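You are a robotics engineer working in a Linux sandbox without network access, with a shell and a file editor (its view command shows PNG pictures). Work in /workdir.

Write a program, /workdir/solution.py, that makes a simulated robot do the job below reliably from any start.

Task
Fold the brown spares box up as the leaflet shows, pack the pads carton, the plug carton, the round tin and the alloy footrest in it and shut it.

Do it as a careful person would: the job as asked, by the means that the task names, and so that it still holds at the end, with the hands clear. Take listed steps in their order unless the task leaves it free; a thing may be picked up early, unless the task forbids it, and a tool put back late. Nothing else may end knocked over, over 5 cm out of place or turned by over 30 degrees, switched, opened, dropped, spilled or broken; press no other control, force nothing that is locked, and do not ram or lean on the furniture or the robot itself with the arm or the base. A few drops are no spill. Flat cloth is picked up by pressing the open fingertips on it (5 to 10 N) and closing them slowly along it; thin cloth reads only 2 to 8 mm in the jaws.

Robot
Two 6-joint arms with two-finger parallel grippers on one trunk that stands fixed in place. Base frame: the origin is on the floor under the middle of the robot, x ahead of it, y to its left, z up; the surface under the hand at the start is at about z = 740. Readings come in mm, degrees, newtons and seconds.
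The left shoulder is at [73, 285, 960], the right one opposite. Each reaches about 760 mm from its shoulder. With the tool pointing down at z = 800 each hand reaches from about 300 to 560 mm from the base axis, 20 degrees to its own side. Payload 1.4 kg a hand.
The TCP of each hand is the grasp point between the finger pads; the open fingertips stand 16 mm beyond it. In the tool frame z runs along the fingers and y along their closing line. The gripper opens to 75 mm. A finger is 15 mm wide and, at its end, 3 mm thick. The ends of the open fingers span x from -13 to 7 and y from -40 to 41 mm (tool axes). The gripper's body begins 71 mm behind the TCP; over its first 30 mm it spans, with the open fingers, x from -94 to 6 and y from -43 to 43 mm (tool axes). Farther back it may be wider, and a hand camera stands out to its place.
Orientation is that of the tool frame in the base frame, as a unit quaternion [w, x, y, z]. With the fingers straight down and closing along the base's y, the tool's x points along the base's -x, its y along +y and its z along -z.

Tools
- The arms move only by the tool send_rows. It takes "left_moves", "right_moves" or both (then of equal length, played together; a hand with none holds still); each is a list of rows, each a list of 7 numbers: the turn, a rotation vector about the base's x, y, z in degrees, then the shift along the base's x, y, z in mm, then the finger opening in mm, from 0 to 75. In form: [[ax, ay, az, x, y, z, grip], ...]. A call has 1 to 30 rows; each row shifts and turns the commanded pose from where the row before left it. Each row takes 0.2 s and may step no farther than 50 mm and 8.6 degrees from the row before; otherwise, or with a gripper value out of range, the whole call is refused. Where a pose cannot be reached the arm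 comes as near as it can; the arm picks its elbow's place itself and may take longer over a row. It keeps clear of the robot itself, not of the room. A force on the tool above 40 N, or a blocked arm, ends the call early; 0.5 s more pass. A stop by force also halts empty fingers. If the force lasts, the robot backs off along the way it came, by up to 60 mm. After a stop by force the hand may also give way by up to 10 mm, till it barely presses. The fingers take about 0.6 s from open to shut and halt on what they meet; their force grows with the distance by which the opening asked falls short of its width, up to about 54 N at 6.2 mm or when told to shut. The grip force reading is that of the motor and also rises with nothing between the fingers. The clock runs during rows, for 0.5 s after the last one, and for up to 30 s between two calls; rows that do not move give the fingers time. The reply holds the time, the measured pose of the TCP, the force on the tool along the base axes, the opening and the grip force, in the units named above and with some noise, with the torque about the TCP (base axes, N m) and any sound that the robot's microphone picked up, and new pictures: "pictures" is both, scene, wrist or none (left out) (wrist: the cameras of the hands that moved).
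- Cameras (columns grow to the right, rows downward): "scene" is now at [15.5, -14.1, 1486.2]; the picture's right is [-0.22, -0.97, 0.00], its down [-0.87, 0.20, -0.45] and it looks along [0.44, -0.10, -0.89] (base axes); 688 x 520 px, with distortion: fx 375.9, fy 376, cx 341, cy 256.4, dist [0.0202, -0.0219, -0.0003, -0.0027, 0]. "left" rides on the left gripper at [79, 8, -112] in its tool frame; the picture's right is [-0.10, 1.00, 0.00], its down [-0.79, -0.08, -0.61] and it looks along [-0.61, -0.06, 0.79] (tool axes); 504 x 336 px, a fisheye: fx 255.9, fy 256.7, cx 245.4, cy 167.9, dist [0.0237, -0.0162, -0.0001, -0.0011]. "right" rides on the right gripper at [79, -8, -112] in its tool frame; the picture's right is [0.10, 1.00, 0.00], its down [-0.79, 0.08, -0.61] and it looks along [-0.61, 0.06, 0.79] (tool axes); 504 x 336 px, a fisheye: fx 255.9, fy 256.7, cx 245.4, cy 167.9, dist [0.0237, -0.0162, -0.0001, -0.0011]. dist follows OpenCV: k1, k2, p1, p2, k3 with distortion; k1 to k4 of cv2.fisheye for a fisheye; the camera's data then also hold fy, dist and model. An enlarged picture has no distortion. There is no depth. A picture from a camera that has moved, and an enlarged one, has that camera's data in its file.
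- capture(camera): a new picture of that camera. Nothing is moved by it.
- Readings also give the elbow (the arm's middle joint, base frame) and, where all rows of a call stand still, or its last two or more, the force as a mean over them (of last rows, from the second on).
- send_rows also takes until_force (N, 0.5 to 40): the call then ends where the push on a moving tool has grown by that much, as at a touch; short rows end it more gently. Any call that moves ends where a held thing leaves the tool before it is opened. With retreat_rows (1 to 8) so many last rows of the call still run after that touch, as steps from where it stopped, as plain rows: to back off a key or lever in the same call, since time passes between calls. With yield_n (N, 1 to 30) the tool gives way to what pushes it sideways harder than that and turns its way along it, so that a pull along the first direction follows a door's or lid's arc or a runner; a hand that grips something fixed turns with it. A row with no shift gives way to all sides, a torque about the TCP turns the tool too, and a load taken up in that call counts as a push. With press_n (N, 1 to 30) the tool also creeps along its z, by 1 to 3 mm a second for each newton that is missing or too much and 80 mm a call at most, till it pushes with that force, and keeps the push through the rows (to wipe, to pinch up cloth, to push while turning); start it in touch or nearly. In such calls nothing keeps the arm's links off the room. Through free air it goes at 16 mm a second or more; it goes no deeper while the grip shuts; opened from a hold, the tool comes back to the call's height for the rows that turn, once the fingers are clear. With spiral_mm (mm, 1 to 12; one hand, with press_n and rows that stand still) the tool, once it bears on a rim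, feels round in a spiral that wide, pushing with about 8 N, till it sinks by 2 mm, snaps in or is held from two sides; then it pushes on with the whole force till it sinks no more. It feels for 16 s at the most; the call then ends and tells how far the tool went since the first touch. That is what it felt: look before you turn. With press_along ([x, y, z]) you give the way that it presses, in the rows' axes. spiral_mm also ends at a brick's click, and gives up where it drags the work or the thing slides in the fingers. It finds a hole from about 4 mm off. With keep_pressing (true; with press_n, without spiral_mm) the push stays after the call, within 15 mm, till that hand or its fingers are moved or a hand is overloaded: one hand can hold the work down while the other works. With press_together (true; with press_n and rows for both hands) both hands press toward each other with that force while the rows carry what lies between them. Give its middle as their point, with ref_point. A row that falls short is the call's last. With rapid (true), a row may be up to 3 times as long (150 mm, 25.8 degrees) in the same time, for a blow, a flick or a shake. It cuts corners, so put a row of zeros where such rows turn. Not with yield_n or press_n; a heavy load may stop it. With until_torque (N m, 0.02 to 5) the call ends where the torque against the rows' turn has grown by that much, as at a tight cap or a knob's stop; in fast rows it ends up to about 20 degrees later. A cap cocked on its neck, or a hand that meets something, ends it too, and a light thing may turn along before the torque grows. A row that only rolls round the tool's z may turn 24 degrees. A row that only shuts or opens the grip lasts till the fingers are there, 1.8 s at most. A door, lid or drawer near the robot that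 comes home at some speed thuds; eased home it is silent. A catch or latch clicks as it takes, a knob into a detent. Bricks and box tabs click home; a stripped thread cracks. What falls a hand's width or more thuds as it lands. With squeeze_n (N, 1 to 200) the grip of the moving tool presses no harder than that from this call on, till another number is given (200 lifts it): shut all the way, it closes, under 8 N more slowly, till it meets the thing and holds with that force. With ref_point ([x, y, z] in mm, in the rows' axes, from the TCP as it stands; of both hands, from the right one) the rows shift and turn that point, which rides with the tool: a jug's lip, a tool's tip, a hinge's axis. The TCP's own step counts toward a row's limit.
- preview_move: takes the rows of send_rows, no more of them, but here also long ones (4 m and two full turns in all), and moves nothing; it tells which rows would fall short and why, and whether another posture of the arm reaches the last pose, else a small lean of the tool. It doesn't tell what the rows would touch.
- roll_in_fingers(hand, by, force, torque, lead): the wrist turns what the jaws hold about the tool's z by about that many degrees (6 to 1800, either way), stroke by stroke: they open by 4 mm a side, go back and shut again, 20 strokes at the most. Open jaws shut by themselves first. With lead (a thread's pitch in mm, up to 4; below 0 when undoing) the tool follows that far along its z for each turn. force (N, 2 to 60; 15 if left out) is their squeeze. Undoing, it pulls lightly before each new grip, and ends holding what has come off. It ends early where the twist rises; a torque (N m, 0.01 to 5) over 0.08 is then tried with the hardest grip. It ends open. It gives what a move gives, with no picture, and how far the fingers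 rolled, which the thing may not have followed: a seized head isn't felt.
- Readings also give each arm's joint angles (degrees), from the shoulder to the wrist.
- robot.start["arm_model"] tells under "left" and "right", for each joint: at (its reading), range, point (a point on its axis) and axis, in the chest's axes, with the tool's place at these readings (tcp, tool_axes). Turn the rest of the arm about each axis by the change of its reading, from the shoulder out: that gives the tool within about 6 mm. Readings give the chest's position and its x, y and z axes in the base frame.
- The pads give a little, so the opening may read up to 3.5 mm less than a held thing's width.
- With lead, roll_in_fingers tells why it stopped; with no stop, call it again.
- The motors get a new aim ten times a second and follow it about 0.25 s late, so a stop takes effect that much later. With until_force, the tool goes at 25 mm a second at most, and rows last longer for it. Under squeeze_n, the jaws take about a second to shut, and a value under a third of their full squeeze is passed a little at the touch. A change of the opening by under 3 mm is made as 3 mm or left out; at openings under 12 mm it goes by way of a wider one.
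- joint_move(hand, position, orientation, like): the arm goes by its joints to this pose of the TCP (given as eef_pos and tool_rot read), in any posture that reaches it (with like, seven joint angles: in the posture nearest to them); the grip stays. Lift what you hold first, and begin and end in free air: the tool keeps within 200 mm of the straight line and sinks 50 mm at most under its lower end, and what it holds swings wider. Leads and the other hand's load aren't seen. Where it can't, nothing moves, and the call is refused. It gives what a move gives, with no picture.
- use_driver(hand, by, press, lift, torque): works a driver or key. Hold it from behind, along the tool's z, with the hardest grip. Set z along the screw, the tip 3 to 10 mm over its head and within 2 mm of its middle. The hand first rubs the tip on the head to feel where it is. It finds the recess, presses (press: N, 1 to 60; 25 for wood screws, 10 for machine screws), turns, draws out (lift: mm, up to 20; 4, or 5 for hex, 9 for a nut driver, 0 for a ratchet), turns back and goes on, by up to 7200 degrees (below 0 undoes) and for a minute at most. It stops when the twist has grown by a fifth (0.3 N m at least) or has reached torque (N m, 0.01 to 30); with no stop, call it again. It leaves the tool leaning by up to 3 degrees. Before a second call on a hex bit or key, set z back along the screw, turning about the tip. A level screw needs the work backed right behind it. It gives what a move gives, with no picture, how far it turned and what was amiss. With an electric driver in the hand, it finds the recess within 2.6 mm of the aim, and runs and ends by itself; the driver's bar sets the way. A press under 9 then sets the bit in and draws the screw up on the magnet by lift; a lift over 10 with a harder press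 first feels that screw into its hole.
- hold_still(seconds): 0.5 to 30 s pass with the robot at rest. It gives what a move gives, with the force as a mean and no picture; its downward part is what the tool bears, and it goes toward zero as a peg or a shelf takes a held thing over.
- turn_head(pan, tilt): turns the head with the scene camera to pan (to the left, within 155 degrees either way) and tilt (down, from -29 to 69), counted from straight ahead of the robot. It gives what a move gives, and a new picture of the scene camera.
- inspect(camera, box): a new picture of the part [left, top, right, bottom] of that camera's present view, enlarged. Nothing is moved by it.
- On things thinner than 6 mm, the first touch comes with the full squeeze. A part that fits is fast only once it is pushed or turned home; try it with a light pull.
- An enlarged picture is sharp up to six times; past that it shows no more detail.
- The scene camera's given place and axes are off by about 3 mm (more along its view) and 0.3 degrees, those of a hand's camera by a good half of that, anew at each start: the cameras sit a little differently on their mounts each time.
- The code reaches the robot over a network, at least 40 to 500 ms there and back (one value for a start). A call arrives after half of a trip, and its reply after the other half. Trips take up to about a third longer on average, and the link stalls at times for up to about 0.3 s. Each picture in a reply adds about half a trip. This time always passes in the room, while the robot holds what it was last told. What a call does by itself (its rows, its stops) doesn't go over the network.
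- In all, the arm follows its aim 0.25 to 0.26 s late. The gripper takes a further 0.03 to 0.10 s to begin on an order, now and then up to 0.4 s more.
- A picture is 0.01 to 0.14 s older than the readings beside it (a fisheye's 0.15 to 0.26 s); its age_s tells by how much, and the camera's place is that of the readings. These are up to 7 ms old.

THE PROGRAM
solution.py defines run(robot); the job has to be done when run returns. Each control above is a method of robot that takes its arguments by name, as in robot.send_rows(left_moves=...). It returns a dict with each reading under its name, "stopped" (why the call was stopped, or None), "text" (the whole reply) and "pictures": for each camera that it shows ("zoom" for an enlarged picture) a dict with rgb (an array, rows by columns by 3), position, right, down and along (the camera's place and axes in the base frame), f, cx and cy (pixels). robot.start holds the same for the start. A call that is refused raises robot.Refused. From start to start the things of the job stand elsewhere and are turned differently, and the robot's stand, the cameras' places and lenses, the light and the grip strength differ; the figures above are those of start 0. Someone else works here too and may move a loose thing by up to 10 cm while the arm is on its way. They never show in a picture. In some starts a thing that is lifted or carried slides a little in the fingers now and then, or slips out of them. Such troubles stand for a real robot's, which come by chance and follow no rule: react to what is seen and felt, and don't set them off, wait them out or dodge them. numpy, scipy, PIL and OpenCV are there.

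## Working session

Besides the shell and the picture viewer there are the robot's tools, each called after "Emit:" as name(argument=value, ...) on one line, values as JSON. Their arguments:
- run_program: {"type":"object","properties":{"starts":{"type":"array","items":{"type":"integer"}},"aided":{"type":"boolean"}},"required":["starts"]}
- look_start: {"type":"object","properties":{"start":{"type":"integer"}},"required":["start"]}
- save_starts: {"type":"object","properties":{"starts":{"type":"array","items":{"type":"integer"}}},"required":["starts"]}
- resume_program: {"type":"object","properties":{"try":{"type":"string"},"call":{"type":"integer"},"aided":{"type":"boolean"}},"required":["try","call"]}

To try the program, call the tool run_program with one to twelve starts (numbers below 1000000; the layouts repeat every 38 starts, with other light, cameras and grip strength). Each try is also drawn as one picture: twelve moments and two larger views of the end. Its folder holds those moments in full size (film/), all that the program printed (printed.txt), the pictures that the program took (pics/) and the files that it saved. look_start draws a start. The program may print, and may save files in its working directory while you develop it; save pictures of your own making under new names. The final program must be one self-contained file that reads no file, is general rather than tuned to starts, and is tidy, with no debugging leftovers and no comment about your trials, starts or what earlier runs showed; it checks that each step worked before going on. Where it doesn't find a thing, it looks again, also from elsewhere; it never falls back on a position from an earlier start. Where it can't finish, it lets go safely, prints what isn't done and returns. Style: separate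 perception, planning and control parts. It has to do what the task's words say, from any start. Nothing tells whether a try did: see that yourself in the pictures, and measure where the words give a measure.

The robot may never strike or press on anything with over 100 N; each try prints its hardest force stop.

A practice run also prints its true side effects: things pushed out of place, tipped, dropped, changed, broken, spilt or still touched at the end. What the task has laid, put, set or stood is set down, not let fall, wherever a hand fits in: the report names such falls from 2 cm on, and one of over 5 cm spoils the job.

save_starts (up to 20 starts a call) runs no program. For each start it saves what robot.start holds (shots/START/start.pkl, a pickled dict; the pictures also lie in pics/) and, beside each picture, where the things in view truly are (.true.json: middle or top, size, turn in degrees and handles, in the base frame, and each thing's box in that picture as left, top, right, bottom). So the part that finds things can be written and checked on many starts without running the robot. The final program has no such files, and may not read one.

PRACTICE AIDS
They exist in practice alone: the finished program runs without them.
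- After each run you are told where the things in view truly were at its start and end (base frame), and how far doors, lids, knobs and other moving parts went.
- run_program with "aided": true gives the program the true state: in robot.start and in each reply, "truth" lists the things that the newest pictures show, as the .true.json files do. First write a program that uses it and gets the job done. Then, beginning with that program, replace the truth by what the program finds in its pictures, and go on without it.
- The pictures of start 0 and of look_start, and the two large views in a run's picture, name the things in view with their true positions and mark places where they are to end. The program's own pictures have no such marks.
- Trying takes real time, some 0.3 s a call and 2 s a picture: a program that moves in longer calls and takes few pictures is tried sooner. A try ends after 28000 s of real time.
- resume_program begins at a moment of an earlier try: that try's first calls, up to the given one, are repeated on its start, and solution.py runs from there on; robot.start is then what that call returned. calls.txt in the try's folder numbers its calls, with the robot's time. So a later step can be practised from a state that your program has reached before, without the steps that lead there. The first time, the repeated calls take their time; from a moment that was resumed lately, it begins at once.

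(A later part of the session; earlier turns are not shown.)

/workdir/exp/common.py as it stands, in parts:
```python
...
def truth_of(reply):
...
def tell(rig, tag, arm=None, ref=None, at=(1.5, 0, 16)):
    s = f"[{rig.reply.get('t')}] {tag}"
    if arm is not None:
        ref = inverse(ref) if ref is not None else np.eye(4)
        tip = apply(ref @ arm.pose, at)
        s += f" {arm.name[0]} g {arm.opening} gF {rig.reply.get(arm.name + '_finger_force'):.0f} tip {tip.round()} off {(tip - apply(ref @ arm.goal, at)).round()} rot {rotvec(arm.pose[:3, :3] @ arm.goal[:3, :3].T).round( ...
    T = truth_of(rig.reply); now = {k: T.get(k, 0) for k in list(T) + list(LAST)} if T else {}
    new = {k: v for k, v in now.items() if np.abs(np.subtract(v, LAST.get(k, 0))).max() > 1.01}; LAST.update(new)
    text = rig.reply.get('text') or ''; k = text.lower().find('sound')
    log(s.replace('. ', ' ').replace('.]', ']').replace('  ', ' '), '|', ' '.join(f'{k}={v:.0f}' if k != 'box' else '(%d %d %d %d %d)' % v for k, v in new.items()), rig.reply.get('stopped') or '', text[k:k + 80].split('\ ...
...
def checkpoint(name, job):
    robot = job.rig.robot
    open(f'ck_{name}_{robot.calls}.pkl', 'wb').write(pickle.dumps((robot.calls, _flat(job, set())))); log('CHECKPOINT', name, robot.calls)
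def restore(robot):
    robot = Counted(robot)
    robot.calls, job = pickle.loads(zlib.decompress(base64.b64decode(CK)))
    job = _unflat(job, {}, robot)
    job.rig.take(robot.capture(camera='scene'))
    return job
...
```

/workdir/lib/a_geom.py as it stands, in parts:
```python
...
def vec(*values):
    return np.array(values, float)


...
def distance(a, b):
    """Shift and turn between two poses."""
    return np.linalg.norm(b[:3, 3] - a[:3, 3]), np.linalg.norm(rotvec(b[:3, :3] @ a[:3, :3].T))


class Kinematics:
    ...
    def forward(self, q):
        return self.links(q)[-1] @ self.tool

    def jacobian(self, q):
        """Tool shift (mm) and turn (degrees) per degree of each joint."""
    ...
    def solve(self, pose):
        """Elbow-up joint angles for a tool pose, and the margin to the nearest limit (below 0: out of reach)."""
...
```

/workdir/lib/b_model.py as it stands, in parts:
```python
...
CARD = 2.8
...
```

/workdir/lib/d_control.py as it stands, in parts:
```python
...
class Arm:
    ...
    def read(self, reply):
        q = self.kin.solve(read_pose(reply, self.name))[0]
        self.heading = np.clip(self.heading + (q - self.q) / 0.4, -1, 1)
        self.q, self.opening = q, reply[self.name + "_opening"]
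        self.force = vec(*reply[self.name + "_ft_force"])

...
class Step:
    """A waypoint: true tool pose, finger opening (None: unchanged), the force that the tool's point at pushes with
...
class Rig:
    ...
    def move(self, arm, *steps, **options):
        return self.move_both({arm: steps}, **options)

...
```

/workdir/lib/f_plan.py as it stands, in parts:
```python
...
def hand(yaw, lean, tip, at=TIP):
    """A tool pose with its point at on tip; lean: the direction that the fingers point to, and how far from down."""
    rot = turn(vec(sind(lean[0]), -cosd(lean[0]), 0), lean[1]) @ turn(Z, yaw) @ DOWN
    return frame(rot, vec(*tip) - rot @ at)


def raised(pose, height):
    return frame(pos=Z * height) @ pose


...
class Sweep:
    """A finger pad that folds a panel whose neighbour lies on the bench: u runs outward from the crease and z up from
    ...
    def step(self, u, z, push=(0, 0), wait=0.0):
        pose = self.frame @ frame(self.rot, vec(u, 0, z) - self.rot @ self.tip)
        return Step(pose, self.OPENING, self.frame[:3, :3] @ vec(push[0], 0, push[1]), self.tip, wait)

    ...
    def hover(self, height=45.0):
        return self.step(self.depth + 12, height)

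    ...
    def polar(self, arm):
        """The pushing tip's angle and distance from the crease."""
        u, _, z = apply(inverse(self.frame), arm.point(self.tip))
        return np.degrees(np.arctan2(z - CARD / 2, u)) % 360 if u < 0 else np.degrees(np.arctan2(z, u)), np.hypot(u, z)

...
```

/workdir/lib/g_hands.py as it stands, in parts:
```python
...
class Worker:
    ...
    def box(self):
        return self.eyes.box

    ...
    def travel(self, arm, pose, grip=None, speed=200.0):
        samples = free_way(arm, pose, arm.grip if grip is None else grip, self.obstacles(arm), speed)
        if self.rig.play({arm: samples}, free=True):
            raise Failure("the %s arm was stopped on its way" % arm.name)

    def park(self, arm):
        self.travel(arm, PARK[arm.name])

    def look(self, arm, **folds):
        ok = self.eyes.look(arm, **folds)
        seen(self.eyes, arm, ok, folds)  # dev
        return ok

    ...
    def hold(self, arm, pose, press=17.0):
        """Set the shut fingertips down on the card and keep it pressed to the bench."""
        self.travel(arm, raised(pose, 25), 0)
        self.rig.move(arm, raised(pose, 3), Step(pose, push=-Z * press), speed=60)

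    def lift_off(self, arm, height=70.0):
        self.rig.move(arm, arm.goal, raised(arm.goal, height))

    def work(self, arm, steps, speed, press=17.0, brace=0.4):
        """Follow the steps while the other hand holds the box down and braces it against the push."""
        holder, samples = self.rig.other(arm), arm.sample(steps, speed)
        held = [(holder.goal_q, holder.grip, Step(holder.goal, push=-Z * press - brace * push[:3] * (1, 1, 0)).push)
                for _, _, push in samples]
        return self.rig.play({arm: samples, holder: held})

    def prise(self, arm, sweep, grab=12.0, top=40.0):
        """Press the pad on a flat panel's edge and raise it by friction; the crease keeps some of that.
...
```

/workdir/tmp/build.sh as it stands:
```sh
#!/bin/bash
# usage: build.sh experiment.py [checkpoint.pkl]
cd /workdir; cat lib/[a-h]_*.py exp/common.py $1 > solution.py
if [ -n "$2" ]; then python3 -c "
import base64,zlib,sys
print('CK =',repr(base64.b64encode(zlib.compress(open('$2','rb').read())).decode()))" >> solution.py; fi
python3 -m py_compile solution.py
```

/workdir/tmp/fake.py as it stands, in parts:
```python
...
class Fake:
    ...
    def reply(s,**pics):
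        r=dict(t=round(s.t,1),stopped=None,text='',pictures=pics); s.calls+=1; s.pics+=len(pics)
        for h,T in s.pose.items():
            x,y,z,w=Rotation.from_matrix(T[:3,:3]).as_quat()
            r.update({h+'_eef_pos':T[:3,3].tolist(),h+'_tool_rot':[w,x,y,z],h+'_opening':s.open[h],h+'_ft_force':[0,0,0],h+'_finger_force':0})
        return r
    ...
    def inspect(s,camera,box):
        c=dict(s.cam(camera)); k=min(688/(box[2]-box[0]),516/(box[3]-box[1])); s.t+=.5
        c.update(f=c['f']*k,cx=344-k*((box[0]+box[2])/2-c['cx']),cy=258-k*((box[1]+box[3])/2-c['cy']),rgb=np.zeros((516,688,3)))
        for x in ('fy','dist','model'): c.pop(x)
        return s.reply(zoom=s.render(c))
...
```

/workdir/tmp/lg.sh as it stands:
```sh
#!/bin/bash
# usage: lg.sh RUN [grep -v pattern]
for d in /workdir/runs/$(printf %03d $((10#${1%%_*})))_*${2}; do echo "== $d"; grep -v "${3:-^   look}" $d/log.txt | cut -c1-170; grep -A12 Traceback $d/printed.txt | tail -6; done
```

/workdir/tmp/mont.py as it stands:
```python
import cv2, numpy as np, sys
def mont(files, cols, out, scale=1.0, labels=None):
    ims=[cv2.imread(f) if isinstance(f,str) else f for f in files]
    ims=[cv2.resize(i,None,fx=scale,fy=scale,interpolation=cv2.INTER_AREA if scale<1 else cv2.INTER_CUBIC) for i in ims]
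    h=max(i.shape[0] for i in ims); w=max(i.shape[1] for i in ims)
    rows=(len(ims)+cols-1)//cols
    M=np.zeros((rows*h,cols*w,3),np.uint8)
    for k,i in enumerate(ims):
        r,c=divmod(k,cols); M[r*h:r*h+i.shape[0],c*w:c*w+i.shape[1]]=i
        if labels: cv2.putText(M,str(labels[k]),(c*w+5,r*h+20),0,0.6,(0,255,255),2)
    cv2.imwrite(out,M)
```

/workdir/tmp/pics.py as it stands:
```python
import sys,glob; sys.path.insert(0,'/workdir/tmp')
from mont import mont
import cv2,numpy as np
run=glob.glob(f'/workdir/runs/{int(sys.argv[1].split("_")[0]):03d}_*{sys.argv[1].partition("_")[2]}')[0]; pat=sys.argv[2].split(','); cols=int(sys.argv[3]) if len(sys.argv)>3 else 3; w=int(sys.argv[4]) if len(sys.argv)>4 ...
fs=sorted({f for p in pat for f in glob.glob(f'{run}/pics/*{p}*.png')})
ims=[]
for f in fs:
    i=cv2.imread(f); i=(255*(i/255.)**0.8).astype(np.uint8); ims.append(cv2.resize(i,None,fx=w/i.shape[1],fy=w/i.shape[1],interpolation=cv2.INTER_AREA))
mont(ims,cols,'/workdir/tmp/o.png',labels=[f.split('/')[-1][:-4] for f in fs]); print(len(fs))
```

Emit:
run_program(starts=[31], aided=true)

```text
start 31: the program ran to its end; ended at 151 s after 67 calls; force stops 0; side effects: none; picture: runs/024_start31/film.png
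truly, at the start (base frame, mm): brown spares box middle [432.0, 77.0, 741.0], turned -3.0 degrees; pads carton middle [396.0, -259.0, 750.0], turned 18.0 degrees; brown spares box inside top [432.0, 79.0, 743.0], turned -3.0 degrees; plug carton middle [460.0, -370.0, 750.0], turned -86.0 degrees; round tin middle [233.0, -145.0, 750.0], turned 157.0 degrees; alloy footrest middle [436.0, -174.0, 750.0], turned -15.0 degrees; brown spares box left side middle [314.0, 84.0, 741.0], turned to 0.0 degrees (shut 90.0, open 0.0); brown spares box left front ear middle [308.0, -29.0, 741.0], turned to -0.0 degrees (shut 90.0, open 0.0); brown spares box left back ear middle [320.0, 196.0, 741.0], turned to 0.0 degrees (shut 90.0, open 0.0); brown spares box front wall middle [426.0, -36.0, 741.0], turned to -0.0 degrees (shut 90.0, open 0.0); brown spares box wall top middle [424.0, -66.0, 741.0], turned to -0.0 degrees (shut 90.0, open 0.0); brown spares box inner wall middle [423.0, -95.0, 741.0], turned to -0.0 degrees (shut 90.0, open 0.0); brown spares box back wall middle [438.0, 191.0, 741.0], turned to -0.0 degrees (shut 90.0, open 0.0); brown spares box left lid wing middle [336.0, 308.0, 741.0], turned to 0.0 degrees (shut 90.0, open 0.0); brown spares box right side middle [550.0, 71.0, 741.0], turned to 0.0 degrees (shut 90.0, open 0.0); brown spares box right front ear middle [544.0, -41.0, 741.0], turned to -0.0 degrees (shut 90.0, open 0.0)
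truly, at the end (base frame, mm): brown spares box middle [374.0, 62.0, 742.0], turned 12.0 degrees; pads carton middle [396.0, -259.0, 750.0], turned 18.0 degrees; brown spares box inside top [373.0, 64.0, 743.0], turned 12.0 degrees; plug carton middle [460.0, -370.0, 750.0], turned -86.0 degrees; round tin middle [233.0, -145.0, 750.0], turned 157.0 degrees; alloy footrest middle [436.0, -174.0, 750.0], turned -15.0 degrees; brown spares box left side middle [258.0, 37.0, 742.0], turned to 0.8 degrees (shut 90.0, open 0.0); brown spares box back wall middle [350.0, 173.0, 742.0], turned to -0.0 degrees (shut 90.0, open 0.0); brown spares box left front ear middle [282.0, -73.0, 742.0], turned to 1.0 degrees (shut 90.0, open 0.0); brown spares box front wall middle [398.0, -49.0, 742.0], turned to 0.2 degrees (shut 90.0, open 0.0); brown spares box left back ear middle [235.0, 147.0, 742.0], turned to 0.2 degrees (shut 90.0, open 0.0); brown spares box wall top middle [404.0, -78.0, 742.0], turned to 0.0 degrees (shut 90.0, open 0.0); brown spares box right side middle [486.0, 86.0, 754.0], turned to 28.5 degrees (shut 90.0, open 0.0); brown spares box right back ear middle [462.0, 196.0, 754.0], turned to 0.1 degrees (shut 90.0, open 0.0); brown spares box inner wall middle [410.0, -107.0, 742.0], turned to 0.0 degrees (shut 90.0, open 0.0); brown spares box lid middle [327.0, 278.0, 741.0], turned to 0.0 degrees (shut 90.0, open 0.0)
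truly, parts that move: brown spares box left side turns from 90 (shut) to 0 (open) degrees: 0 at the start, 0 to 1.2 on the way, 0.8 at the end; brown spares box left front ear turns from 90 (shut) to 0 (open) degrees: -0 at the start, -0 to 1.2 on the way, 1 at the end; brown spares box left back ear turns from 90 (shut) to 0 (open) degrees: 0 at the start, 0 to 0.2 on the way, 0.2 at the end; brown spares box front wall turns from 90 (shut) to 0 (open) degrees: -0 at the start, -0 to 0.9 on the way, 0.2 at the end; brown spares box wall top turns from 90 (shut) to 0 (open) degrees: -0 at the start, -0 to -0 on the way, 0 at the end; brown spares box inner wall turns from 90 (shut) to 0 (open) degrees: -0 at the start, -0 to -0 on the way, 0 at the end; brown spares box back wall turns from 90 (shut) to 0 (open) degrees: -0 at the start, -0 to 0.4 on the way, -0 at the end; brown spares box left lid wing turns from 90 (shut) to 0 (open) degrees: 0 at the start, 0 to 0.1 on the way, 0.1 at the end
```

```bash
cd /workdir; tmp/lg.sh 24
```

```text
== /workdir/runs/024_start31
[31.9] dragged | (396 72 741 -4 0)  
CHECKPOINT placed 23
[58.7] hold r g 0.0 gF 44 tip [ 18 -26 -3] off [-7 -1 -5] rot [1 2 1] F [-3 -3 19] |   
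[66.8] grab l g 60.5 gF 3 tip [55 2 -4] off [ 2 1 -4] rot [-0 -1 0] F [15 0 6] |   
[68.7] prise 16 x3: 4 r54 l g 60.7 gF 4 tip [47 1 2] off [ -4  1 -12] rot [0 1 1] F [16 -1 -4] | far=4  
[70.4] prise 20 x6: 11 r54 l g 60.8 gF 4 tip [46 1 9] off [ -4  1 -10] rot [0 1 1] F [18 -0 -5] | far=12  
[72.3] prise 27 x8: 129 r29 l g 59.9 gF 0 tip [-25 -13 24] off [-73 -13  0] rot [ 2 16 0] F [ 6 -2 -1] | far=4  
[74.5] prised |   
[78.0] grab l g 60.5 gF 3 tip [50 2 -4] off [-3 2 -4] rot [0 0 0] F [14 2 6] |   
[79.9] prise 16 x3: 5 r53 l g 60.7 gF 4 tip [46 2 3] off [ -5  2 -12] rot [1 1 1] F [17 0 -4] | far=9  
[81.6] prise 21 x6: 14 r53 l g 60.7 gF 4 tip [44 2 11] off [-6 2 -8] rot [1 1 0] F [19 -1 -3] | far=18  
[83.2] prise 30 x8: 24 r53 l g 60.8 gF 5 tip [40 2 20] off [-6 2 -6] rot [1 1 1] F [18 0 -2] | far=29  
[84.9] prise 40 x9: 38 r54 l g 60.7 gF 4 tip [33 2 31] off [-9 2 -4] rot [1 2 1] F [18 0 1] | far=43  
[87.3] prised | far=19  
[90.2] under l g 60.1 gF 0 tip [54 5 -3] off [ 1 5 -3] rot [ 0 -0 0] F [4 2 3] |   
[92.9] bend 62: 36 r41 l g 60.7 gF 4 tip [28 4 23] off [ 3  4 -13] rot [ 0 -0 1] F [16 0 -6] | far=50 far_front=-5  
[95.6] bend 110: 64 r35 l g 61.2 gF 7 tip [ 2 12 23] off [ 15 12 -17] rot [ 2 -3 2] F [20 4 6] | (384 65 741 3 0) far=56 far_front=-6  
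[98.3] bend 150: 37 r16 l g 60.1 gF 1 tip [13 15 10] off [0 0 0] rot [0 0 0] F [ 4 -1 1] | (378 64 742 5 0) far=44 far_front=0 stopped in row 7 (left hand): the arm was b
[100.2] bent | (370 63 741 10 0) far=29  
[112.3] hold l g 0.0 gF 40 tip [-35 29  2] off [-10  4 -0] rot [-3 1 1] F [-2 6 25] |   
OUT OF REACH ["row 4 (row 4: the arm would meet the robot's body; short by 4.0 mm and 0.0 degrees)"]
[120.8] grab r g 60.5 gF 0 tip [63 0 18] off [0 0 0] rot [-0 0 0] F [ 0 1 -5] |   
[123.0] prise 16 x3: 109 r56 r g 60.5 gF 0 tip [-26 -17 58] off [-77 -17 44] rot [ 6 -13 -4] F [-1 0 -4] | (369 61 741 10 0)  
[125.1] prised |   
[128.8] grab r g 61.0 gF 3 tip [45 9 -0] off [-8 9 -0] rot [-2 -0 -1] F [-12 -6  3] | (371 62 741 11 0)  
[130.7] prise 16 x3: 111 r65 r g 60.5 gF 0 tip [-31 -20 66] off [-82 -20 51] rot [ 7 -14 -4] F [ 1 2 -2] | (373 62 741 11 0)  
[132.8] prised |   
[136.5] grab r g 60.8 gF 3 tip [43 7 1] off [-10  7  1] rot [-2 -1 -1] F [-11 -6  2] |   
[138.3] prise 16 x3: 111 r58 r g 60.5 gF 0 tip [-29 -19 59] off [-80 -19 45] rot [ 7 -13 -4] F [-1 -1 -5] |   
[140.4] prised |   
[143.5] under r g 60.7 gF 2 tip [62 4 -1] off [ 9 4 -1] rot [-2 2 0] F [-7 -4 4] |   
[146.2] bend 62: 117 r87 r g 60.5 gF 0 tip [-46 -18 82] off [-70 -18 47] rot [ 7 -12 -3] F [ 0 1 -3] |   
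[147.8] bent |   
CHECKPOINT sides 67
```

```bash
cd /workdir; python3 - <<'E'
s=open('exp/common.py').read()
s=s.replace("""    if arm is not None:
        ref =""","""    if arm is not None and arm.name + '_moment' in rig.reply:
        dq = arm.kin.solve(arm.aim)[0] - arm.q; J = arm.kin.jacobian(arm.q)
        tau = -(np.degrees(J[:3].T @ arm.force) / 1000 + J[3:].T @ vec(*rig.reply[arm.name + '_moment']))
        with open('joints.txt', 'a') as f: f.write('%-22s dq %s tau %s lead %s trim %s\\n' % (tag, dq.round(1), np.array2string(tau, precision=2), arm.lead.round(1), arm.trim.round(1)))
    if arm is not None:
        ref =""")
open('exp/common.py','w').write(s)
E
cat > exp/e9.py <<'E'
def run(robot):
    job = restore(robot); A, H, rig = job.left, job.right, job.rig
    job.hold(H, job.box.pose @ hand(0, (90, 40), (25, -25, CARD))); tell(rig, 'hold', H, job.box.pose)
    S = Sweep(job.box, 'far', 25, 1, -35)
    job.travel(A, S.hover().pose, S.OPENING); job.look(A); tell(rig, 'hover', A, S.frame, S.tip)
    S = Sweep(job.box, 'far', 25, 1, -35)
    for u, z in ((65, 25), (65, 45), (65, 65), (45, 65), (25, 65), (45, 65), (65, 65), (65, 45)):
        rig.move(A, S.step(u, z), speed=50); tell(rig, f'free {u} {z}', A, S.frame, S.tip)
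    job.prise(A, S); tell(rig, 'prised')
    checkpoint('prised', job)
    robot.inspect(camera='left', box=[150, 40, 400, 220])
E
tmp/build.sh exp/e9.py runs/024_start31/ck_placed_23.pkl
```

```text
(no output)
```

Emit:
resume_program(try="024_start31", call=23, aided=true)

```text
start 31: the program crashed; ended at 64 s after 7 calls; force stops 0; side effects: spares box is still touched; picture: runs/025_start31/film.png
truly, at the start (base frame, mm): brown spares box middle [432.0, 77.0, 741.0], turned -3.0 degrees; pads carton middle [396.0, -259.0, 750.0], turned 18.0 degrees; brown spares box inside top [432.0, 79.0, 743.0], turned -3.0 degrees; plug carton middle [460.0, -370.0, 750.0], turned -86.0 degrees; round tin middle [233.0, -145.0, 750.0], turned 157.0 degrees; alloy footrest middle [436.0, -174.0, 750.0], turned -15.0 degrees; brown spares box left side middle [314.0, 84.0, 741.0], turned to 0.0 degrees (shut 90.0, open 0.0); brown spares box left front ear middle [308.0, -29.0, 741.0], turned to -0.0 degrees (shut 90.0, open 0.0); brown spares box left back ear middle [320.0, 196.0, 741.0], turned to 0.0 degrees (shut 90.0, open 0.0); brown spares box front wall middle [426.0, -36.0, 741.0], turned to -0.0 degrees (shut 90.0, open 0.0); brown spares box wall top middle [424.0, -66.0, 741.0], turned to -0.0 degrees (shut 90.0, open 0.0); brown spares box inner wall middle [423.0, -95.0, 741.0], turned to -0.0 degrees (shut 90.0, open 0.0); brown spares box back wall middle [438.0, 191.0, 741.0], turned to -0.0 degrees (shut 90.0, open 0.0); brown spares box left lid wing middle [336.0, 308.0, 741.0], turned to 0.0 degrees (shut 90.0, open 0.0); brown spares box right side middle [550.0, 71.0, 741.0], turned to 0.0 degrees (shut 90.0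, open 0.0); brown spares box right front ear middle [544.0, -41.0, 741.0], turned to -0.0 degrees (shut 90.0, open 0.0)
truly, at the end (base frame, mm): brown spares box middle [396.0, 72.0, 741.0], turned -4.0 degrees; pads carton middle [396.0, -259.0, 750.0], turned 18.0 degrees; brown spares box inside top [396.0, 74.0, 743.0], turned -4.0 degrees; plug carton middle [460.0, -370.0, 750.0], turned -86.0 degrees; round tin middle [233.0, -145.0, 750.0], turned 157.0 degrees; alloy footrest middle [436.0, -174.0, 750.0], turned -15.0 degrees; brown spares box right side middle [514.0, 63.0, 742.0], turned to 0.0 degrees (shut 90.0, open 0.0); brown spares box front wall middle [387.0, -41.0, 741.0], turned to 0.0 degrees (shut 90.0, open 0.0); brown spares box right back ear middle [522.0, 175.0, 742.0], turned to 0.1 degrees (shut 90.0, open 0.0); brown spares box wall top middle [385.0, -70.0, 742.0], turned to -0.0 degrees (shut 90.0, open 0.0); brown spares box right front ear middle [505.0, -49.0, 742.0], turned to 0.1 degrees (shut 90.0, open 0.0); brown spares box inner wall middle [383.0, -100.0, 742.0], turned to -0.0 degrees (shut 90.0, open 0.0); brown spares box left side middle [278.0, 81.0, 742.0], turned to 0.2 degrees (shut 90.0, open 0.0); brown spares box back wall middle [405.0, 185.0, 741.0], turned to 0.0 degrees (shut 90.0, open 0.0); brown spares box left front ear middle [270.0, -31.0, 742.0], turned to -0.0 degrees (shut 90.0, open 0.0); brown spares box left back ear middle [287.0, 194.0, 742.0], turned to 0.2 degrees (shut 90.0, open 0.0)
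truly, parts that move: brown spares box left side turns from 90 (shut) to 0 (open) degrees: 0 at the start, 0 to 0.2 on the way, 0.2 at the end; brown spares box left front ear turns from 90 (shut) to 0 (open) degrees: -0 at the start, -0 to -0 on the way, -0 at the end; brown spares box left back ear turns from 90 (shut) to 0 (open) degrees: 0 at the start, 0 to 0.2 on the way, 0.2 at the end; brown spares box front wall turns from 90 (shut) to 0 (open) degrees: -0 at the start, -0 to -0 on the way, 0 at the end; brown spares box wall top turns from 90 (shut) to 0 (open) degrees: -0 at the start, -0 to -0 on the way, -0 at the end; brown spares box inner wall turns from 90 (shut) to 0 (open) degrees: -0 at the start, -0 to -0 on the way, -0 at the end; brown spares box back wall turns from 90 (shut) to 0 (open) degrees: -0 at the start, -0 to -0 on the way, 0 at the end; brown spares box left lid wing turns from 90 (shut) to 0 (open) degrees: 0 at the start, 0 to 0.1 on the way, 0.1 at the end
Traceback (most recent call last):
  File "solution.py", line 1200, in run
    rig.move(A, S.step(u, z), speed=50); tell(rig, f'free {u} {z}', A, S.frame, S.tip)
    ~~~~~~~~^^^^^^^^^^^^^^^^^^^^^^^^^^^
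  File "solution.py", line 759, in move
    return self.move_both({arm: steps}, **options)
           ~~~~~~~~~~~~~~^^^^^^^^^^^^^^^^^^^^^^^^^
  File "solution.py", line 764, in move_both
    return self.play({arm: arm.sample([s if isinstance(s, Step) else Step(s) for s in steps], speed)
                           ~~~~~~~~~~^^^^^^^^^^^^^^^^^^^^^^^^^^^^^^^^^^^^^^^^^^^^^^^^^^^^^^^^^^^^^^^
  File "solution.py", line 694, in sample
    raise Failure("the %s arm cannot reach %s" % (self.name, np.round(step.pose[:3, 3])))
<run_path>.Failure: the left arm cannot reach [530. 100. 826.]
```

```bash
cd /workdir; tmp/lg.sh 25; cat runs/025*/joints.txt
```

```text
== /workdir/runs/025_start31
[56.2] hold r g 0.0 gF 41 tip [ 21 -25 -3] off [-4 -1 -6] rot [1 1 0] F [-0 -2 18] | (396 72 741 -4 0)  
[60.1] hover l g 59.9 gF 0 tip [56 -2 40] off [-9 -2 -5] rot [ 0 2 -0] F [-6 1 1] |   
[62.1] free 65 25 l g 59.9 gF 0 tip [67 -4 34] off [ 2 -4 9] rot [-1 -1 -1] F [-9 3 1] |   
[63.8] free 65 45 l g 59.9 gF 0 tip [68 -4 49] off [ 3 -4 4] rot [-0 -1 -1] F [-5 2 1] |   
    ~~~~~~~~^^^^^^^^^^^^^^^^^^^^^^^^^^^
  File "solution.py", line 759, in move
    return self.move_both({arm: steps}, **options)
           ~~~~~~~~~~~~~~^^^^^^^^^^^^^^^^^^^^^^^^^
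  File "solution.py", line 764, in move_both
    return self.play({arm: arm.sample([s if isinstance(s, Step) else Step(s) for s in steps], speed)
hold                   dq [ 0.1  6.2  2.8  3.6  9.  -1.6] tau [ 0.56  8.01  3.98  0.85  1.7  -0.45] lead [-0.8  1.  -0.6 -1.  -0.9  1. ] trim [-0.1 -0.1  0.   0.1 -0.1 -0. ]
hover                  dq [-0.1  0.7 -1.  -0.9 -0.2 -0.2] tau [-0.74 -0.55 -1.08 -1.41  0.16 -0.4 ] lead [ 1.  1. -1.  1. -1. -1.] trim [-0.1 -0.  -0.1 -0.5  0.   0.1]
free 65 25             dq [-0.1 -0.2  1.1 -1.5 -0.1  0.1] tau [-0.61 -1.15 -1.96 -2.24 -0.   -0.46] lead [ 1.  -1.   1.  -1.  -1.  -0.9] trim [-0.1 -0.  -0.1 -0.5  0.   0.1]
free 65 45             dq [-0.2 -0.2  2.4 -1.  -0.2 -0.1] tau [-0.25 -0.18 -0.7  -1.13  0.09 -0.22] lead [ 0.9  1.  -1.   1.  -1.  -1. ] trim [-0.1 -0.  -0.1 -0.5  0.   0.1]
```

```bash
cd /workdir; sed -i 's/def work(self, arm, steps, speed, press=17.0, brace=0.4)/def work(self, arm, steps, speed, press=20.0, brace=0.75)/' lib/g_hands.py
cat > exp/e9.py <<'E'
def run(robot):
    job = restore(robot); A, H, rig = job.right, job.left, job.rig; k = -1
    job.travel(A, raised(job.box.pose @ hand(0, (-90 * k, 40), (0, 150 * k, CARD)), 110), 60)
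    job.hold(H, job.box.pose @ hand(0, (90 * k, 40), (-25, -20 * k, CARD))); tell(rig, 'hold', H, job.box.pose)
    S = Sweep(job.box, 'near', 20 * k, 1, -35)
    job.travel(A, S.hover().pose, S.OPENING); job.look(A); tell(rig, 'hover', A, S.frame, S.tip)
    S = Sweep(job.box, 'near', 20 * k, 1, -35); d = S.depth
    for G in (12, 18):
        job.work(A, [S.step(d + 7, 8), S.step(d + 7, 0, (0, -1), 0.4), S.step(d + 7, 0, (0, -4), 0.4)], 60); tell(rig, 'table', A, S.frame, S.tip)
        job.work(A, [S.step(d, 0, (-3, -4), 0.8), S.step(d, 0, (-G, -4), 0.8)], 60); tell(rig, 'grab', A, S.frame, S.tip)
        robot.inspect(camera='right', box=[270, 80, 370, 150])
        for z, f in ((0, -1), (1, 1), (3, 2), (6, 3), (10, 3), (16, 3), (22, 2), (28, 0)):
            job.work(A, [S.step(np.sqrt(d * d - z * z), z, (-G, f), 0.4)], 60); tell(rig, f' up {z} {f}', A, S.frame, S.tip)
            if S.polar(A)[1] < d - 12 or S.polar(A)[0] > 60: break
        job.work(A, [S.step(d + 7, 25)], 80); tell(rig, 'out', A, S.frame, S.tip)
        if truth_of(rig.reply).get('near', 0) > 5: break
E
tmp/build.sh exp/e9.py runs/024_start31/ck_placed_23.pkl
```

```text
(no output)
```

Emit:
resume_program(try="024_start31", call=23, aided=true)

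```text
start 31: the program ran to its end; ended at 97 s after 25 calls; force stops 1, the hardest at 40 N; side effects: spares box is still touched; picture: runs/026_start31/film.png
truly, at the start (base frame, mm): brown spares box middle [432.0, 77.0, 741.0], turned -3.0 degrees; pads carton middle [396.0, -259.0, 750.0], turned 18.0 degrees; brown spares box inside top [432.0, 79.0, 743.0], turned -3.0 degrees; plug carton middle [460.0, -370.0, 750.0], turned -86.0 degrees; round tin middle [233.0, -145.0, 750.0], turned 157.0 degrees; alloy footrest middle [436.0, -174.0, 750.0], turned -15.0 degrees; brown spares box left side middle [314.0, 84.0, 741.0], turned to 0.0 degrees (shut 90.0, open 0.0); brown spares box left front ear middle [308.0, -29.0, 741.0], turned to -0.0 degrees (shut 90.0, open 0.0); brown spares box left back ear middle [320.0, 196.0, 741.0], turned to 0.0 degrees (shut 90.0, open 0.0); brown spares box front wall middle [426.0, -36.0, 741.0], turned to -0.0 degrees (shut 90.0, open 0.0); brown spares box wall top middle [424.0, -66.0, 741.0], turned to -0.0 degrees (shut 90.0, open 0.0); brown spares box inner wall middle [423.0, -95.0, 741.0], turned to -0.0 degrees (shut 90.0, open 0.0); brown spares box back wall middle [438.0, 191.0, 741.0], turned to -0.0 degrees (shut 90.0, open 0.0); brown spares box left lid wing middle [336.0, 308.0, 741.0], turned to 0.0 degrees (shut 90.0, open 0.0); brown spares box right side middle [550.0, 71.0, 741.0], turned to 0.0 degrees (shut 90.0, open 0.0); brown spares box right front ear middle [544.0, -41.0, 741.0], turned to -0.0 degrees (shut 90.0, open 0.0)
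truly, at the end (base frame, mm): brown spares box middle [390.0, 67.0, 741.0], turned -3.0 degrees; pads carton middle [396.0, -259.0, 750.0], turned 18.0 degrees; brown spares box inside top [390.0, 68.0, 743.0], turned -3.0 degrees; round tin middle [233.0, -145.0, 750.0], turned 157.0 degrees; alloy footrest middle [436.0, -174.0, 750.0], turned -15.0 degrees; brown spares box left side middle [272.0, 74.0, 742.0], turned to 0.9 degrees (shut 90.0, open 0.0); brown spares box back wall middle [396.0, 180.0, 741.0], turned to 0.1 degrees (shut 90.0, open 0.0); brown spares box left front ear middle [265.0, -39.0, 742.0], turned to 0.0 degrees (shut 90.0, open 0.0); brown spares box left back ear middle [278.0, 186.0, 742.0], turned to 0.3 degrees (shut 90.0, open 0.0); brown spares box front wall middle [383.0, -46.0, 742.0], turned to 0.4 degrees (shut 90.0, open 0.0); brown spares box right side middle [508.0, 60.0, 742.0], turned to 0.2 degrees (shut 90.0, open 0.0); brown spares box right back ear middle [514.0, 172.0, 742.0], turned to 0.3 degrees (shut 90.0, open 0.0); brown spares box wall top middle [381.0, -76.0, 742.0], turned to -0.0 degrees (shut 90.0, open 0.0); brown spares box lid middle [402.0, 288.0, 742.0], turned to -0.0 degrees (shut 90.0, open 0.0); brown spares box inner wall middle [380.0, -105.0, 742.0], turned to -0.0 degrees (shut 90.0, open 0.0); brown spares box right front ear middle [501.0, -52.0, 742.0], turned to 0.2 degrees (shut 90.0, open 0.0)
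truly, parts that move: brown spares box left side turns from 90 (shut) to 0 (open) degrees: 0 at the start, 0 to 12.5 on the way, 0.9 at the end; brown spares box left front ear turns from 90 (shut) to 0 (open) degrees: -0 at the start, -0 to -0 on the way, 0 at the end; brown spares box left back ear turns from 90 (shut) to 0 (open) degrees: 0 at the start, 0 to 0.3 on the way, 0.3 at the end; brown spares box front wall turns from 90 (shut) to 0 (open) degrees: -0 at the start, -0 to 0.4 on the way, 0.4 at the end; brown spares box wall top turns from 90 (shut) to 0 (open) degrees: -0 at the start, -0 to -0 on the way, -0 at the end; brown spares box inner wall turns from 90 (shut) to 0 (open) degrees: -0 at the start, -0 to -0 on the way, -0 at the end; brown spares box back wall turns from 90 (shut) to 0 (open) degrees: -0 at the start, -0 to 0.1 on the way, 0.1 at the end; brown spares box left lid wing turns from 90 (shut) to 0 (open) degrees: 0 at the start, 0 to 0 on the way, 0 at the end
```

```bash
cd /workdir; tmp/lg.sh 26 "" xxx; head -12 runs/026*/joints.txt; python3 tmp/pics.py 26 zoom,right 3
```

```text
== /workdir/runs/026_start31
[59.5] hold l g 0.0 gF 44 tip [-27 18  3] off [-2 -2 0] rot [-1 0 -0] F [ 0 1 19] | (396 72 741 -4 0)  
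   look r True n 164 sup 0.99 miss [ 0. -2. -1. -0.  0.  0.] box 399 81 -4.3 
[63.4] hover r g 59.9 gF 0 tip [65 1 44] off [ 0 0 -1] rot [-0 0 0] F [ 4 6 -2] |   
[66.7] table r g 59.9 gF 0 tip [63 4 -2] off [ 3 4 -2] rot [-1 1 -0] F [-0 0 8] |   
[69.4] grab r g 60.7 gF 5 tip [48 8 -3] off [-5 8 -3] rot [-1 1 -1] F [-14 -5  6] |   
[71.3] up 0 -1 r g 60.7 gF 4 tip [47 7 -2] off [-6 8 -2] rot [-1 1 -1] F [-12 -4  3] |   
[72.8] up 1 1 r g 60.7 gF 4 tip [46 7 -1] off [-7 7 -2] rot [-1 1 -1] F [-11 -2 -4] |   
[74.3] up 3 2 r g 60.7 gF 4 tip [46 7 2] off [-7 7 -1] rot [-1 1 -1] F [-7 1 -6] | near=4  
[75.7] up 6 3 r g 60.7 gF 4 tip [46 7 6] off [-7 7 0] rot [-1 1 -1] F [-10 -1 -7] | near=8  
[77.4] up 10 3 r g 60.7 gF 4 tip [45 8 10] off [-7 8 -0] rot [-1 1 -1] F [-8 0 -8] | near=12  
[79.0] up 16 3 r g 59.9 gF 0 tip [-16 -13 51] off [-67 -13 35] rot [ 3 -10 -6] F [ 1 1 -2] | near=0  
[80.9] out r g 59.9 gF 0 tip [55 1 24] off [-5 1 -1] rot [-1 -1 -1] F [ 3 4 -2] |   
[83.1] table r g 59.9 gF 0 tip [59 4 -3] off [-1 4 -3] rot [-1 -0 -1] F [-0 -2 11] |   
[85.8] grab r g 61.0 gF 7 tip [45 9 -2] off [-8 9 -2] rot [-1 0 -1] F [-19 -2  5] |   
[87.8] up 0 -1 r g 61.0 gF 7 tip [44 9 -2] off [-9 9 -2] rot [-2 0 -2] F [-17 -2  1] |   
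[89.2] up 1 1 r g 61.0 gF 6 tip [43 9 -1] off [-10  9 -2] rot [-2 0 -2] F [-17 -0 -5] |   
[90.7] up 3 2 r g 61.0 gF 6 tip [43 10 3] off [-10 10  0] rot [-2 0 -2] F [-14  0 -6] | near=5  
[92.7] up 6 3 r g 59.9 gF 0 tip [47 9 6] off [0 0 0] rot [0 0 0] F [-0 0 -0] | (397 70 741 -3 0) near=0 stopped in row 3 (right hand): the arm was blocked; the commanded 
[94.7] up 10 3 r g 59.9 gF 0 tip [-35 -5 43] off [0 0 0] rot [0 0 0] F [ 0 -0 0] | (390 67 741 -3 0) stopped in row 6 (left hand): the force on the tool passed its limit 
[97.0] out r g 59.9 gF 0 tip [70 7 15] off [ 10  7 -10] rot [-2 2 1] F [ 2 2 -1] |   
hold                   dq [ 0.5  5.2  2.1 -1.3  9.9 -1.4] tau [ 0.34  6.46  2.83 -0.32  2.06 -0.29] lead [ 1.   1.   0.9 -1.  -1.   1. ] trim [-0.  -0.1 -0.  -0.  -0.   0. ]
hover                  dq [ 0.2 -1.3  1.  -1.2  0.4 -0.4] tau [0.13 0.06 2.03 1.21 0.03 0.05] lead [ 1. -1.  1. -1.  1. -1.] trim [-0.1 -0.1  0.  -0.1 -0.1  0. ]
table                  dq [-0.3  2.2  1.2  0.2  0.4 -0.6] tau [-0.16  2.72  1.69  0.57  0.19 -0.09] lead [-0.8  1.   1.  -1.   0.1 -0.8] trim [-0.1 -0.1  0.  -0.1 -0.1  0. ]
grab                   dq [-2.9  1.1 -1.5 -3.2  8.3 -3. ] tau [-3.75  0.22 -3.15 -1.86  1.65 -0.67] lead [-1.  1. -1.  1. -1. -1.] trim [-0.1 -0.1  0.  -0.1 -0.1  0. ]
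 up 0 -1               dq [-2.8  0.2 -2.  -4.5  8.1 -2.9] tau [-3.45 -0.81 -3.36 -1.84  1.58 -0.62] lead [-1.   1.  -0.9  0.9 -1.  -1. ] trim [-0.1 -0.1  0.  -0.1 -0.1  0. ]
 up 1 1                dq [-2.7 -1.9 -2.1 -5.4  7.9 -2.9] tau [-3.6  -2.95 -3.97 -1.94  1.53 -0.57] lead [-1.  -0.3 -1.   1.  -1.  -1. ] trim [-0.1 -0.1  0.  -0.1 -0.1  0. ]
 up 3 2                dq [-2.7 -2.7 -2.3 -5.8  7.8 -2.8] tau [-2.83 -3.   -2.93 -1.35  1.25 -0.38] lead [-1. -1. -1.  1. -1. -1.] trim [-0.1 -0.1  0.  -0.1 -0.1  0. ]
 up 6 3                dq [-2.7 -2.8 -2.6 -6.3  7.8 -2.7] tau [-3.26 -3.96 -4.52 -2.14  1.38 -0.57] lead [-1. -1. -1.  1. -1. -1.] trim [-0.1 -0.1  0.  -0.1 -0.1  0. ]
 up 10 3               dq [-2.6 -2.9 -2.5 -6.3  7.6 -2.9] tau [-2.92 -3.7  -3.62 -1.65  1.24 -0.47] lead [-1. -1. -1.  1. -1. -1.] trim [-0.1 -0.1  0.  -0.1 -0.1  0. ]
 up 16 3               dq [-0.1 -0.8 -0.3 -0.9  0.8 -0.5] tau [-0.13 -0.56 -0.04 -0.02  0.14 -0.06] lead [-1. -1. -1.  1. -1. -1.] trim [-0.1 -0.1  0.  -0.1 -0.1  0. ]
out                    dq [ 0.2 -1.3  1.1  0.4 -1.   0.6] tau [ 0.3   0.23  1.75  1.07 -0.2   0.21] lead [ 1. -1.  1.  1.  1.  1.] trim [-0.1 -0.1  0.  -0.1 -0.1  0. ]
table                  dq [ 0.1  2.2  1.2  0.4 -0.3  0. ] tau [ 0.04  3.62  1.77  0.45  0.23 -0.02] lead [ 1.  1.  1. -1.  1.  1.] trim [-0.1 -0.1  0.  -0.1 -0.1  0. ]
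4
```

View /workdir/tmp/o.png

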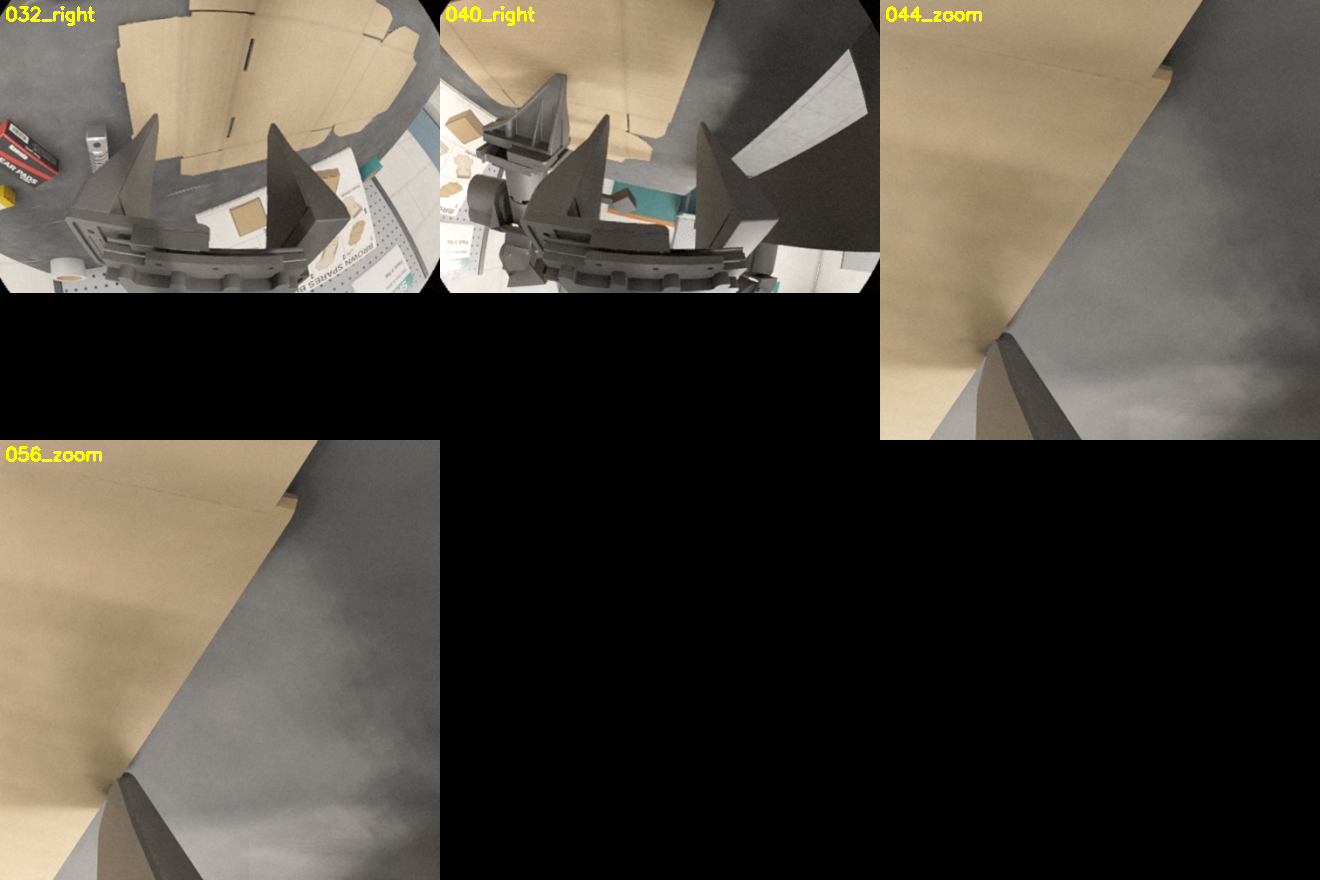

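```bash
cd /workdir; tail -8 runs/026*/joints.txt | cut -c1-110; grep -h -o "stopped in row.*" runs/0*/log.txt | sed 's/in row [0-9]*//' | cut -c1-90 | sort | uniq -c
```

```text
table                  dq [ 0.1  2.2  1.2  0.4 -0.3  0. ] tau [ 0.04  3.62  1.77  0.45  0.23 -0.02] lead [ 1. 
grab                   dq [-4.5  0.8 -2.4 -5.2 12.2 -4.3] tau [-6.29 -0.41 -3.75 -2.13  2.61 -0.99] lead [-1. 
 up 0 -1               dq [-4.3 -0.2 -2.8 -6.4 12.  -4.2] tau [-5.56 -1.86 -4.49 -2.4   2.37 -0.91] lead [-1. 
 up 1 1                dq [-4.3 -2.2 -3.1 -7.2 11.8 -4. ] tau [-5.81 -3.78 -5.18 -2.58  2.42 -0.86] lead [-1. 
 up 3 2                dq [-4.2 -2.9 -3.1 -8.4 11.6 -4.1] tau [-5.2  -3.89 -4.77 -2.32  2.24 -0.8 ] lead [-1. 
 up 6 3                dq [ 0.  0. -0.  0.  0.  0.] tau [-0.2  -0.12 -0.1  -0.06  0.13 -0.05] lead [0. 0. 0. 0
 up 10 3               dq [ 0.  0. -0.  0.  0.  0.] tau [ 0.23  0.27  0.22  0.16 -0.13  0.06] lead [0. 0. 0. 0
out                    dq [-0.2 -1.7  0.4 -0.2  0.7  0.3] tau [ 0.41  0.2   1.06  0.68 -0.23  0.15] lead [ 1. 
      2 stopped  (left hand): the arm was blocked (hand on something outside); the commanded pose 
      1 stopped  (left hand): the arm was blocked; the commanded pose is now the measured one 
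      7 stopped  (left hand): the force on the tool passed its limit at 40 N (the readings are fro
      1 stopped  (right hand): the arm was blocked; the commanded pose is now the measured one 
```

```bash
cd /workdir; python3 - <<'E'
s=open('exp/common.py').read()
s=s.replace("""F {arm.force.round()}\"""","""F {arm.force.round()} lag %.0f/%.0f\" % distance(arm.aim, arm.kin.forward(arm.q))""")
open('exp/common.py','w').write(s)
E
cat > exp/e9.py <<'E'
def run(robot):
    job = restore(robot); rig = job.rig; A = job.right
    job.park(job.left)
    for yaw, lean in ((0, (90, 55)), (90, (45, 55))):
        P = job.box.pose @ hand(yaw, lean, (0, -25, CARD))
        job.hold(A, P)
        for f in range(18, 34, 2):
            stop = rig.move(A, Step(P, push=-Z * f, wait=0.4)); tell(rig, f'press {f}', A, job.box.pose)
            if stop: break
        job.lift_off(A)
E
tmp/build.sh exp/e9.py runs/024_start31/ck_placed_23.pkl
```

```text
(no output)
```

Emit:
resume_program(try="024_start31", call=23, aided=true)

```text
start 31: the program ran to its end; ended at 90 s after 21 calls; force stops 0; side effects: none; picture: runs/027_start31/film.png
truly, at the start (base frame, mm): brown spares box middle [432.0, 77.0, 741.0], turned -3.0 degrees; pads carton middle [396.0, -259.0, 750.0], turned 18.0 degrees; brown spares box inside top [432.0, 79.0, 743.0], turned -3.0 degrees; plug carton middle [460.0, -370.0, 750.0], turned -86.0 degrees; round tin middle [233.0, -145.0, 750.0], turned 157.0 degrees; alloy footrest middle [436.0, -174.0, 750.0], turned -15.0 degrees; brown spares box left side middle [314.0, 84.0, 741.0], turned to 0.0 degrees (shut 90.0, open 0.0); brown spares box left front ear middle [308.0, -29.0, 741.0], turned to -0.0 degrees (shut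 90.0, open 0.0); brown spares box left back ear middle [320.0, 196.0, 741.0], turned to 0.0 degrees (shut 90.0, open 0.0); brown spares box front wall middle [426.0, -36.0, 741.0], turned to -0.0 degrees (shut 90.0, open 0.0); brown spares box wall top middle [424.0, -66.0, 741.0], turned to -0.0 degrees (shut 90.0, open 0.0); brown spares box inner wall middle [423.0, -95.0, 741.0], turned to -0.0 degrees (shut 90.0, open 0.0); brown spares box back wall middle [438.0, 191.0, 741.0], turned to -0.0 degrees (shut 90.0, open 0.0); brown spares box left lid wing middle [336.0, 308.0, 741.0], turned to 0.0 degrees (shut 90.0, open 0.0); brown spares box right side middle [550.0, 71.0, 741.0], turned to 0.0 degrees (shut 90.0, open 0.0); brown spares box right front ear middle [544.0, -41.0, 741.0], turned to -0.0 degrees (shut 90.0, open 0.0)
truly, at the end (base frame, mm): brown spares box middle [397.0, 73.0, 741.0], turned -4.0 degrees; pads carton middle [396.0, -259.0, 750.0], turned 18.0 degrees; brown spares box inside top [397.0, 74.0, 743.0], turned -4.0 degrees; round tin middle [233.0, -145.0, 750.0], turned 157.0 degrees; alloy footrest middle [436.0, -174.0, 750.0], turned -15.0 degrees; brown spares box front wall middle [388.0, -40.0, 742.0], turned to 0.0 degrees (shut 90.0, open 0.0); brown spares box wall top middle [385.0, -70.0, 742.0], turned to -0.0 degrees (shut 90.0, open 0.0); brown spares box left side middle [279.0, 82.0, 742.0], turned to 0.2 degrees (shut 90.0, open 0.0); brown spares box left front ear middle [270.0, -30.0, 742.0], turned to -0.0 degrees (shut 90.0, open 0.0); brown spares box inner wall middle [383.0, -99.0, 742.0], turned to -0.0 degrees (shut 90.0, open 0.0); brown spares box right side middle [514.0, 64.0, 742.0], turned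 to 0.0 degrees (shut 90.0, open 0.0); brown spares box back wall middle [405.0, 186.0, 742.0], turned to 0.0 degrees (shut 90.0, open 0.0); brown spares box right front ear middle [506.0, -49.0, 742.0], turned to 0.1 degrees (shut 90.0, open 0.0); brown spares box left back ear middle [288.0, 194.0, 742.0], turned to 0.2 degrees (shut 90.0, open 0.0); brown spares box right back ear middle [523.0, 176.0, 742.0], turned to 0.1 degrees (shut 90.0, open 0.0); brown spares box lid middle [414.0, 293.0, 742.0], turned to -0.0 degrees (shut 90.0, open 0.0)
truly, parts that move: brown spares box left side turns from 90 (shut) to 0 (open) degrees: 0 at the start, 0 to 0.2 on the way, 0.2 at the end; brown spares box left front ear turns from 90 (shut) to 0 (open) degrees: -0 at the start, -0 to -0 on the way, -0 at the end; brown spares box left back ear turns from 90 (shut) to 0 (open) degrees: 0 at the start, 0 to 0.2 on the way, 0.2 at the end; brown spares box front wall turns from 90 (shut) to 0 (open) degrees: -0 at the start, -0 to -0 on the way, 0 at the end; brown spares box wall top turns from 90 (shut) to 0 (open) degrees: -0 at the start, -0 to -0 on the way, -0 at the end; brown spares box inner wall turns from 90 (shut) to 0 (open) degrees: -0 at the start, -0 to -0 on the way, -0 at the end; brown spares box back wall turns from 90 (shut) to 0 (open) degrees: -0 at the start, -0 to -0 on the way, 0 at the end; brown spares box left lid wing turns from 90 (shut) to 0 (open) degrees: 0 at the start, 0 to 0 on the way, 0 at the end
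```

```bash
cd /workdir; tmp/lg.sh 27 "" xxx; cut -c1-60 runs/027*/joints.txt
```

```text
== /workdir/runs/027_start31
[59.1] press 18 r g 0.0 gF 40 tip [ -7 -26 -3] off [-7 -1 -5] rot [2 1 1] F [-4 -4 20] lag 93/16 | (396 72 741 -4 0)  
[60.5] press 20 r g 0.0 gF 40 tip [ -7 -26 -3] off [-7 -1 -6] rot [2 2 1] F [-4 -4 22] lag 103/18 |   
[61.9] press 22 r g 0.0 gF 40 tip [ -7 -26 -4] off [-7 -1 -6] rot [2 2 1] F [-1 -2 22] lag 113/20 |   
[63.4] press 24 r g 0.0 gF 40 tip [ -8 -27 -4] off [-8 -2 -7] rot [2 2 1] F [-1 -3 25] lag 123/22 |   
[64.9] press 26 r g 0.0 gF 41 tip [-10 -28 -6] off [-10 -3 -9] rot [2 2 1] F [ 1 -3 26] lag 132/24 |   
[66.3] press 28 r g 0.0 gF 40 tip [-11 -28 -8] off [-11 -3 -11] rot [2 2 1] F [-1 -3 28] lag 140/25 |   
[67.8] press 30 r g 0.0 gF 40 tip [-13 -29 -11] off [-13 -4 -14] rot [2 2 1] F [-0 -1 29] lag 149/27 |   
[69.2] press 32 r g 0.0 gF 40 tip [-13 -29 -11] off [-13 -4 -14] rot [2 2 1] F [-0 -2 30] lag 159/29 |   
[81.7] press 18 r g 0.0 gF 40 tip [ -1 -25 -2] off [-1 0 -5] rot [ 1 -1 -0] F [-4 -3 20] lag 119/21 |   
[83.1] press 20 r g 0.0 gF 41 tip [ -2 -24 -3] off [-2 1 -5] rot [ 1 -1 -0] F [-4 -4 20] lag 132/24 |   
[84.6] press 22 r g 0.0 gF 40 tip [ -2 -25 -4] off [-2 -0 -7] rot [ 2 -1 -0] F [-5 -4 22] lag 144/26 |   
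[86.0] press 24 r g 0.0 gF 40 tip [ -3 -26 -6] off [-3 -1 -9] rot [ 2 -1 -0] F [-5 -4 25] lag 155/28 |   
[88.0] press 26 r g 0.0 gF 41 tip [ 2 -24  3] off [0 0 0] rot [0 0 0] F [-0 -1 4] lag 0/0 |  stopped in row 3 (right hand): the arm was blocked; the commanded pose is now
press 18               dq [ 0.   5.8  2.   6.3 10.5 -2.9] ta
press 20               dq [ 0.1  6.2  2.6  6.7 12.  -3.1] ta
press 22               dq [ 0.1  6.8  3.   7.2 13.  -3.4] ta
press 24               dq [ 0.1  7.5  3.   8.5 14.2 -3.7] ta
press 26               dq [ 0.1  8.   3.   9.5 15.2 -4.2] ta
press 28               dq [ 0.2  8.2  3.5 10.3 16.5 -4.6] ta
press 30               dq [ 0.2  8.6  3.8 11.  17.5 -4.9] ta
press 32               dq [ 0.1  9.2  4.  11.7 18.4 -5.3] ta
press 18               dq [-0.3  5.6  2.1 13.7 -3.3  1.8] ta
press 20               dq [-0.4  6.2  2.5 15.1 -3.6  2. ] ta
press 22               dq [-0.3  6.6  2.5 17.1 -3.7  2.3] ta
press 24               dq [-0.4  7.1  2.8 18.5 -4.1  2.5] ta
press 26               dq [ 0. -0. -0.  0.  0.  0.] tau [ 0.
```

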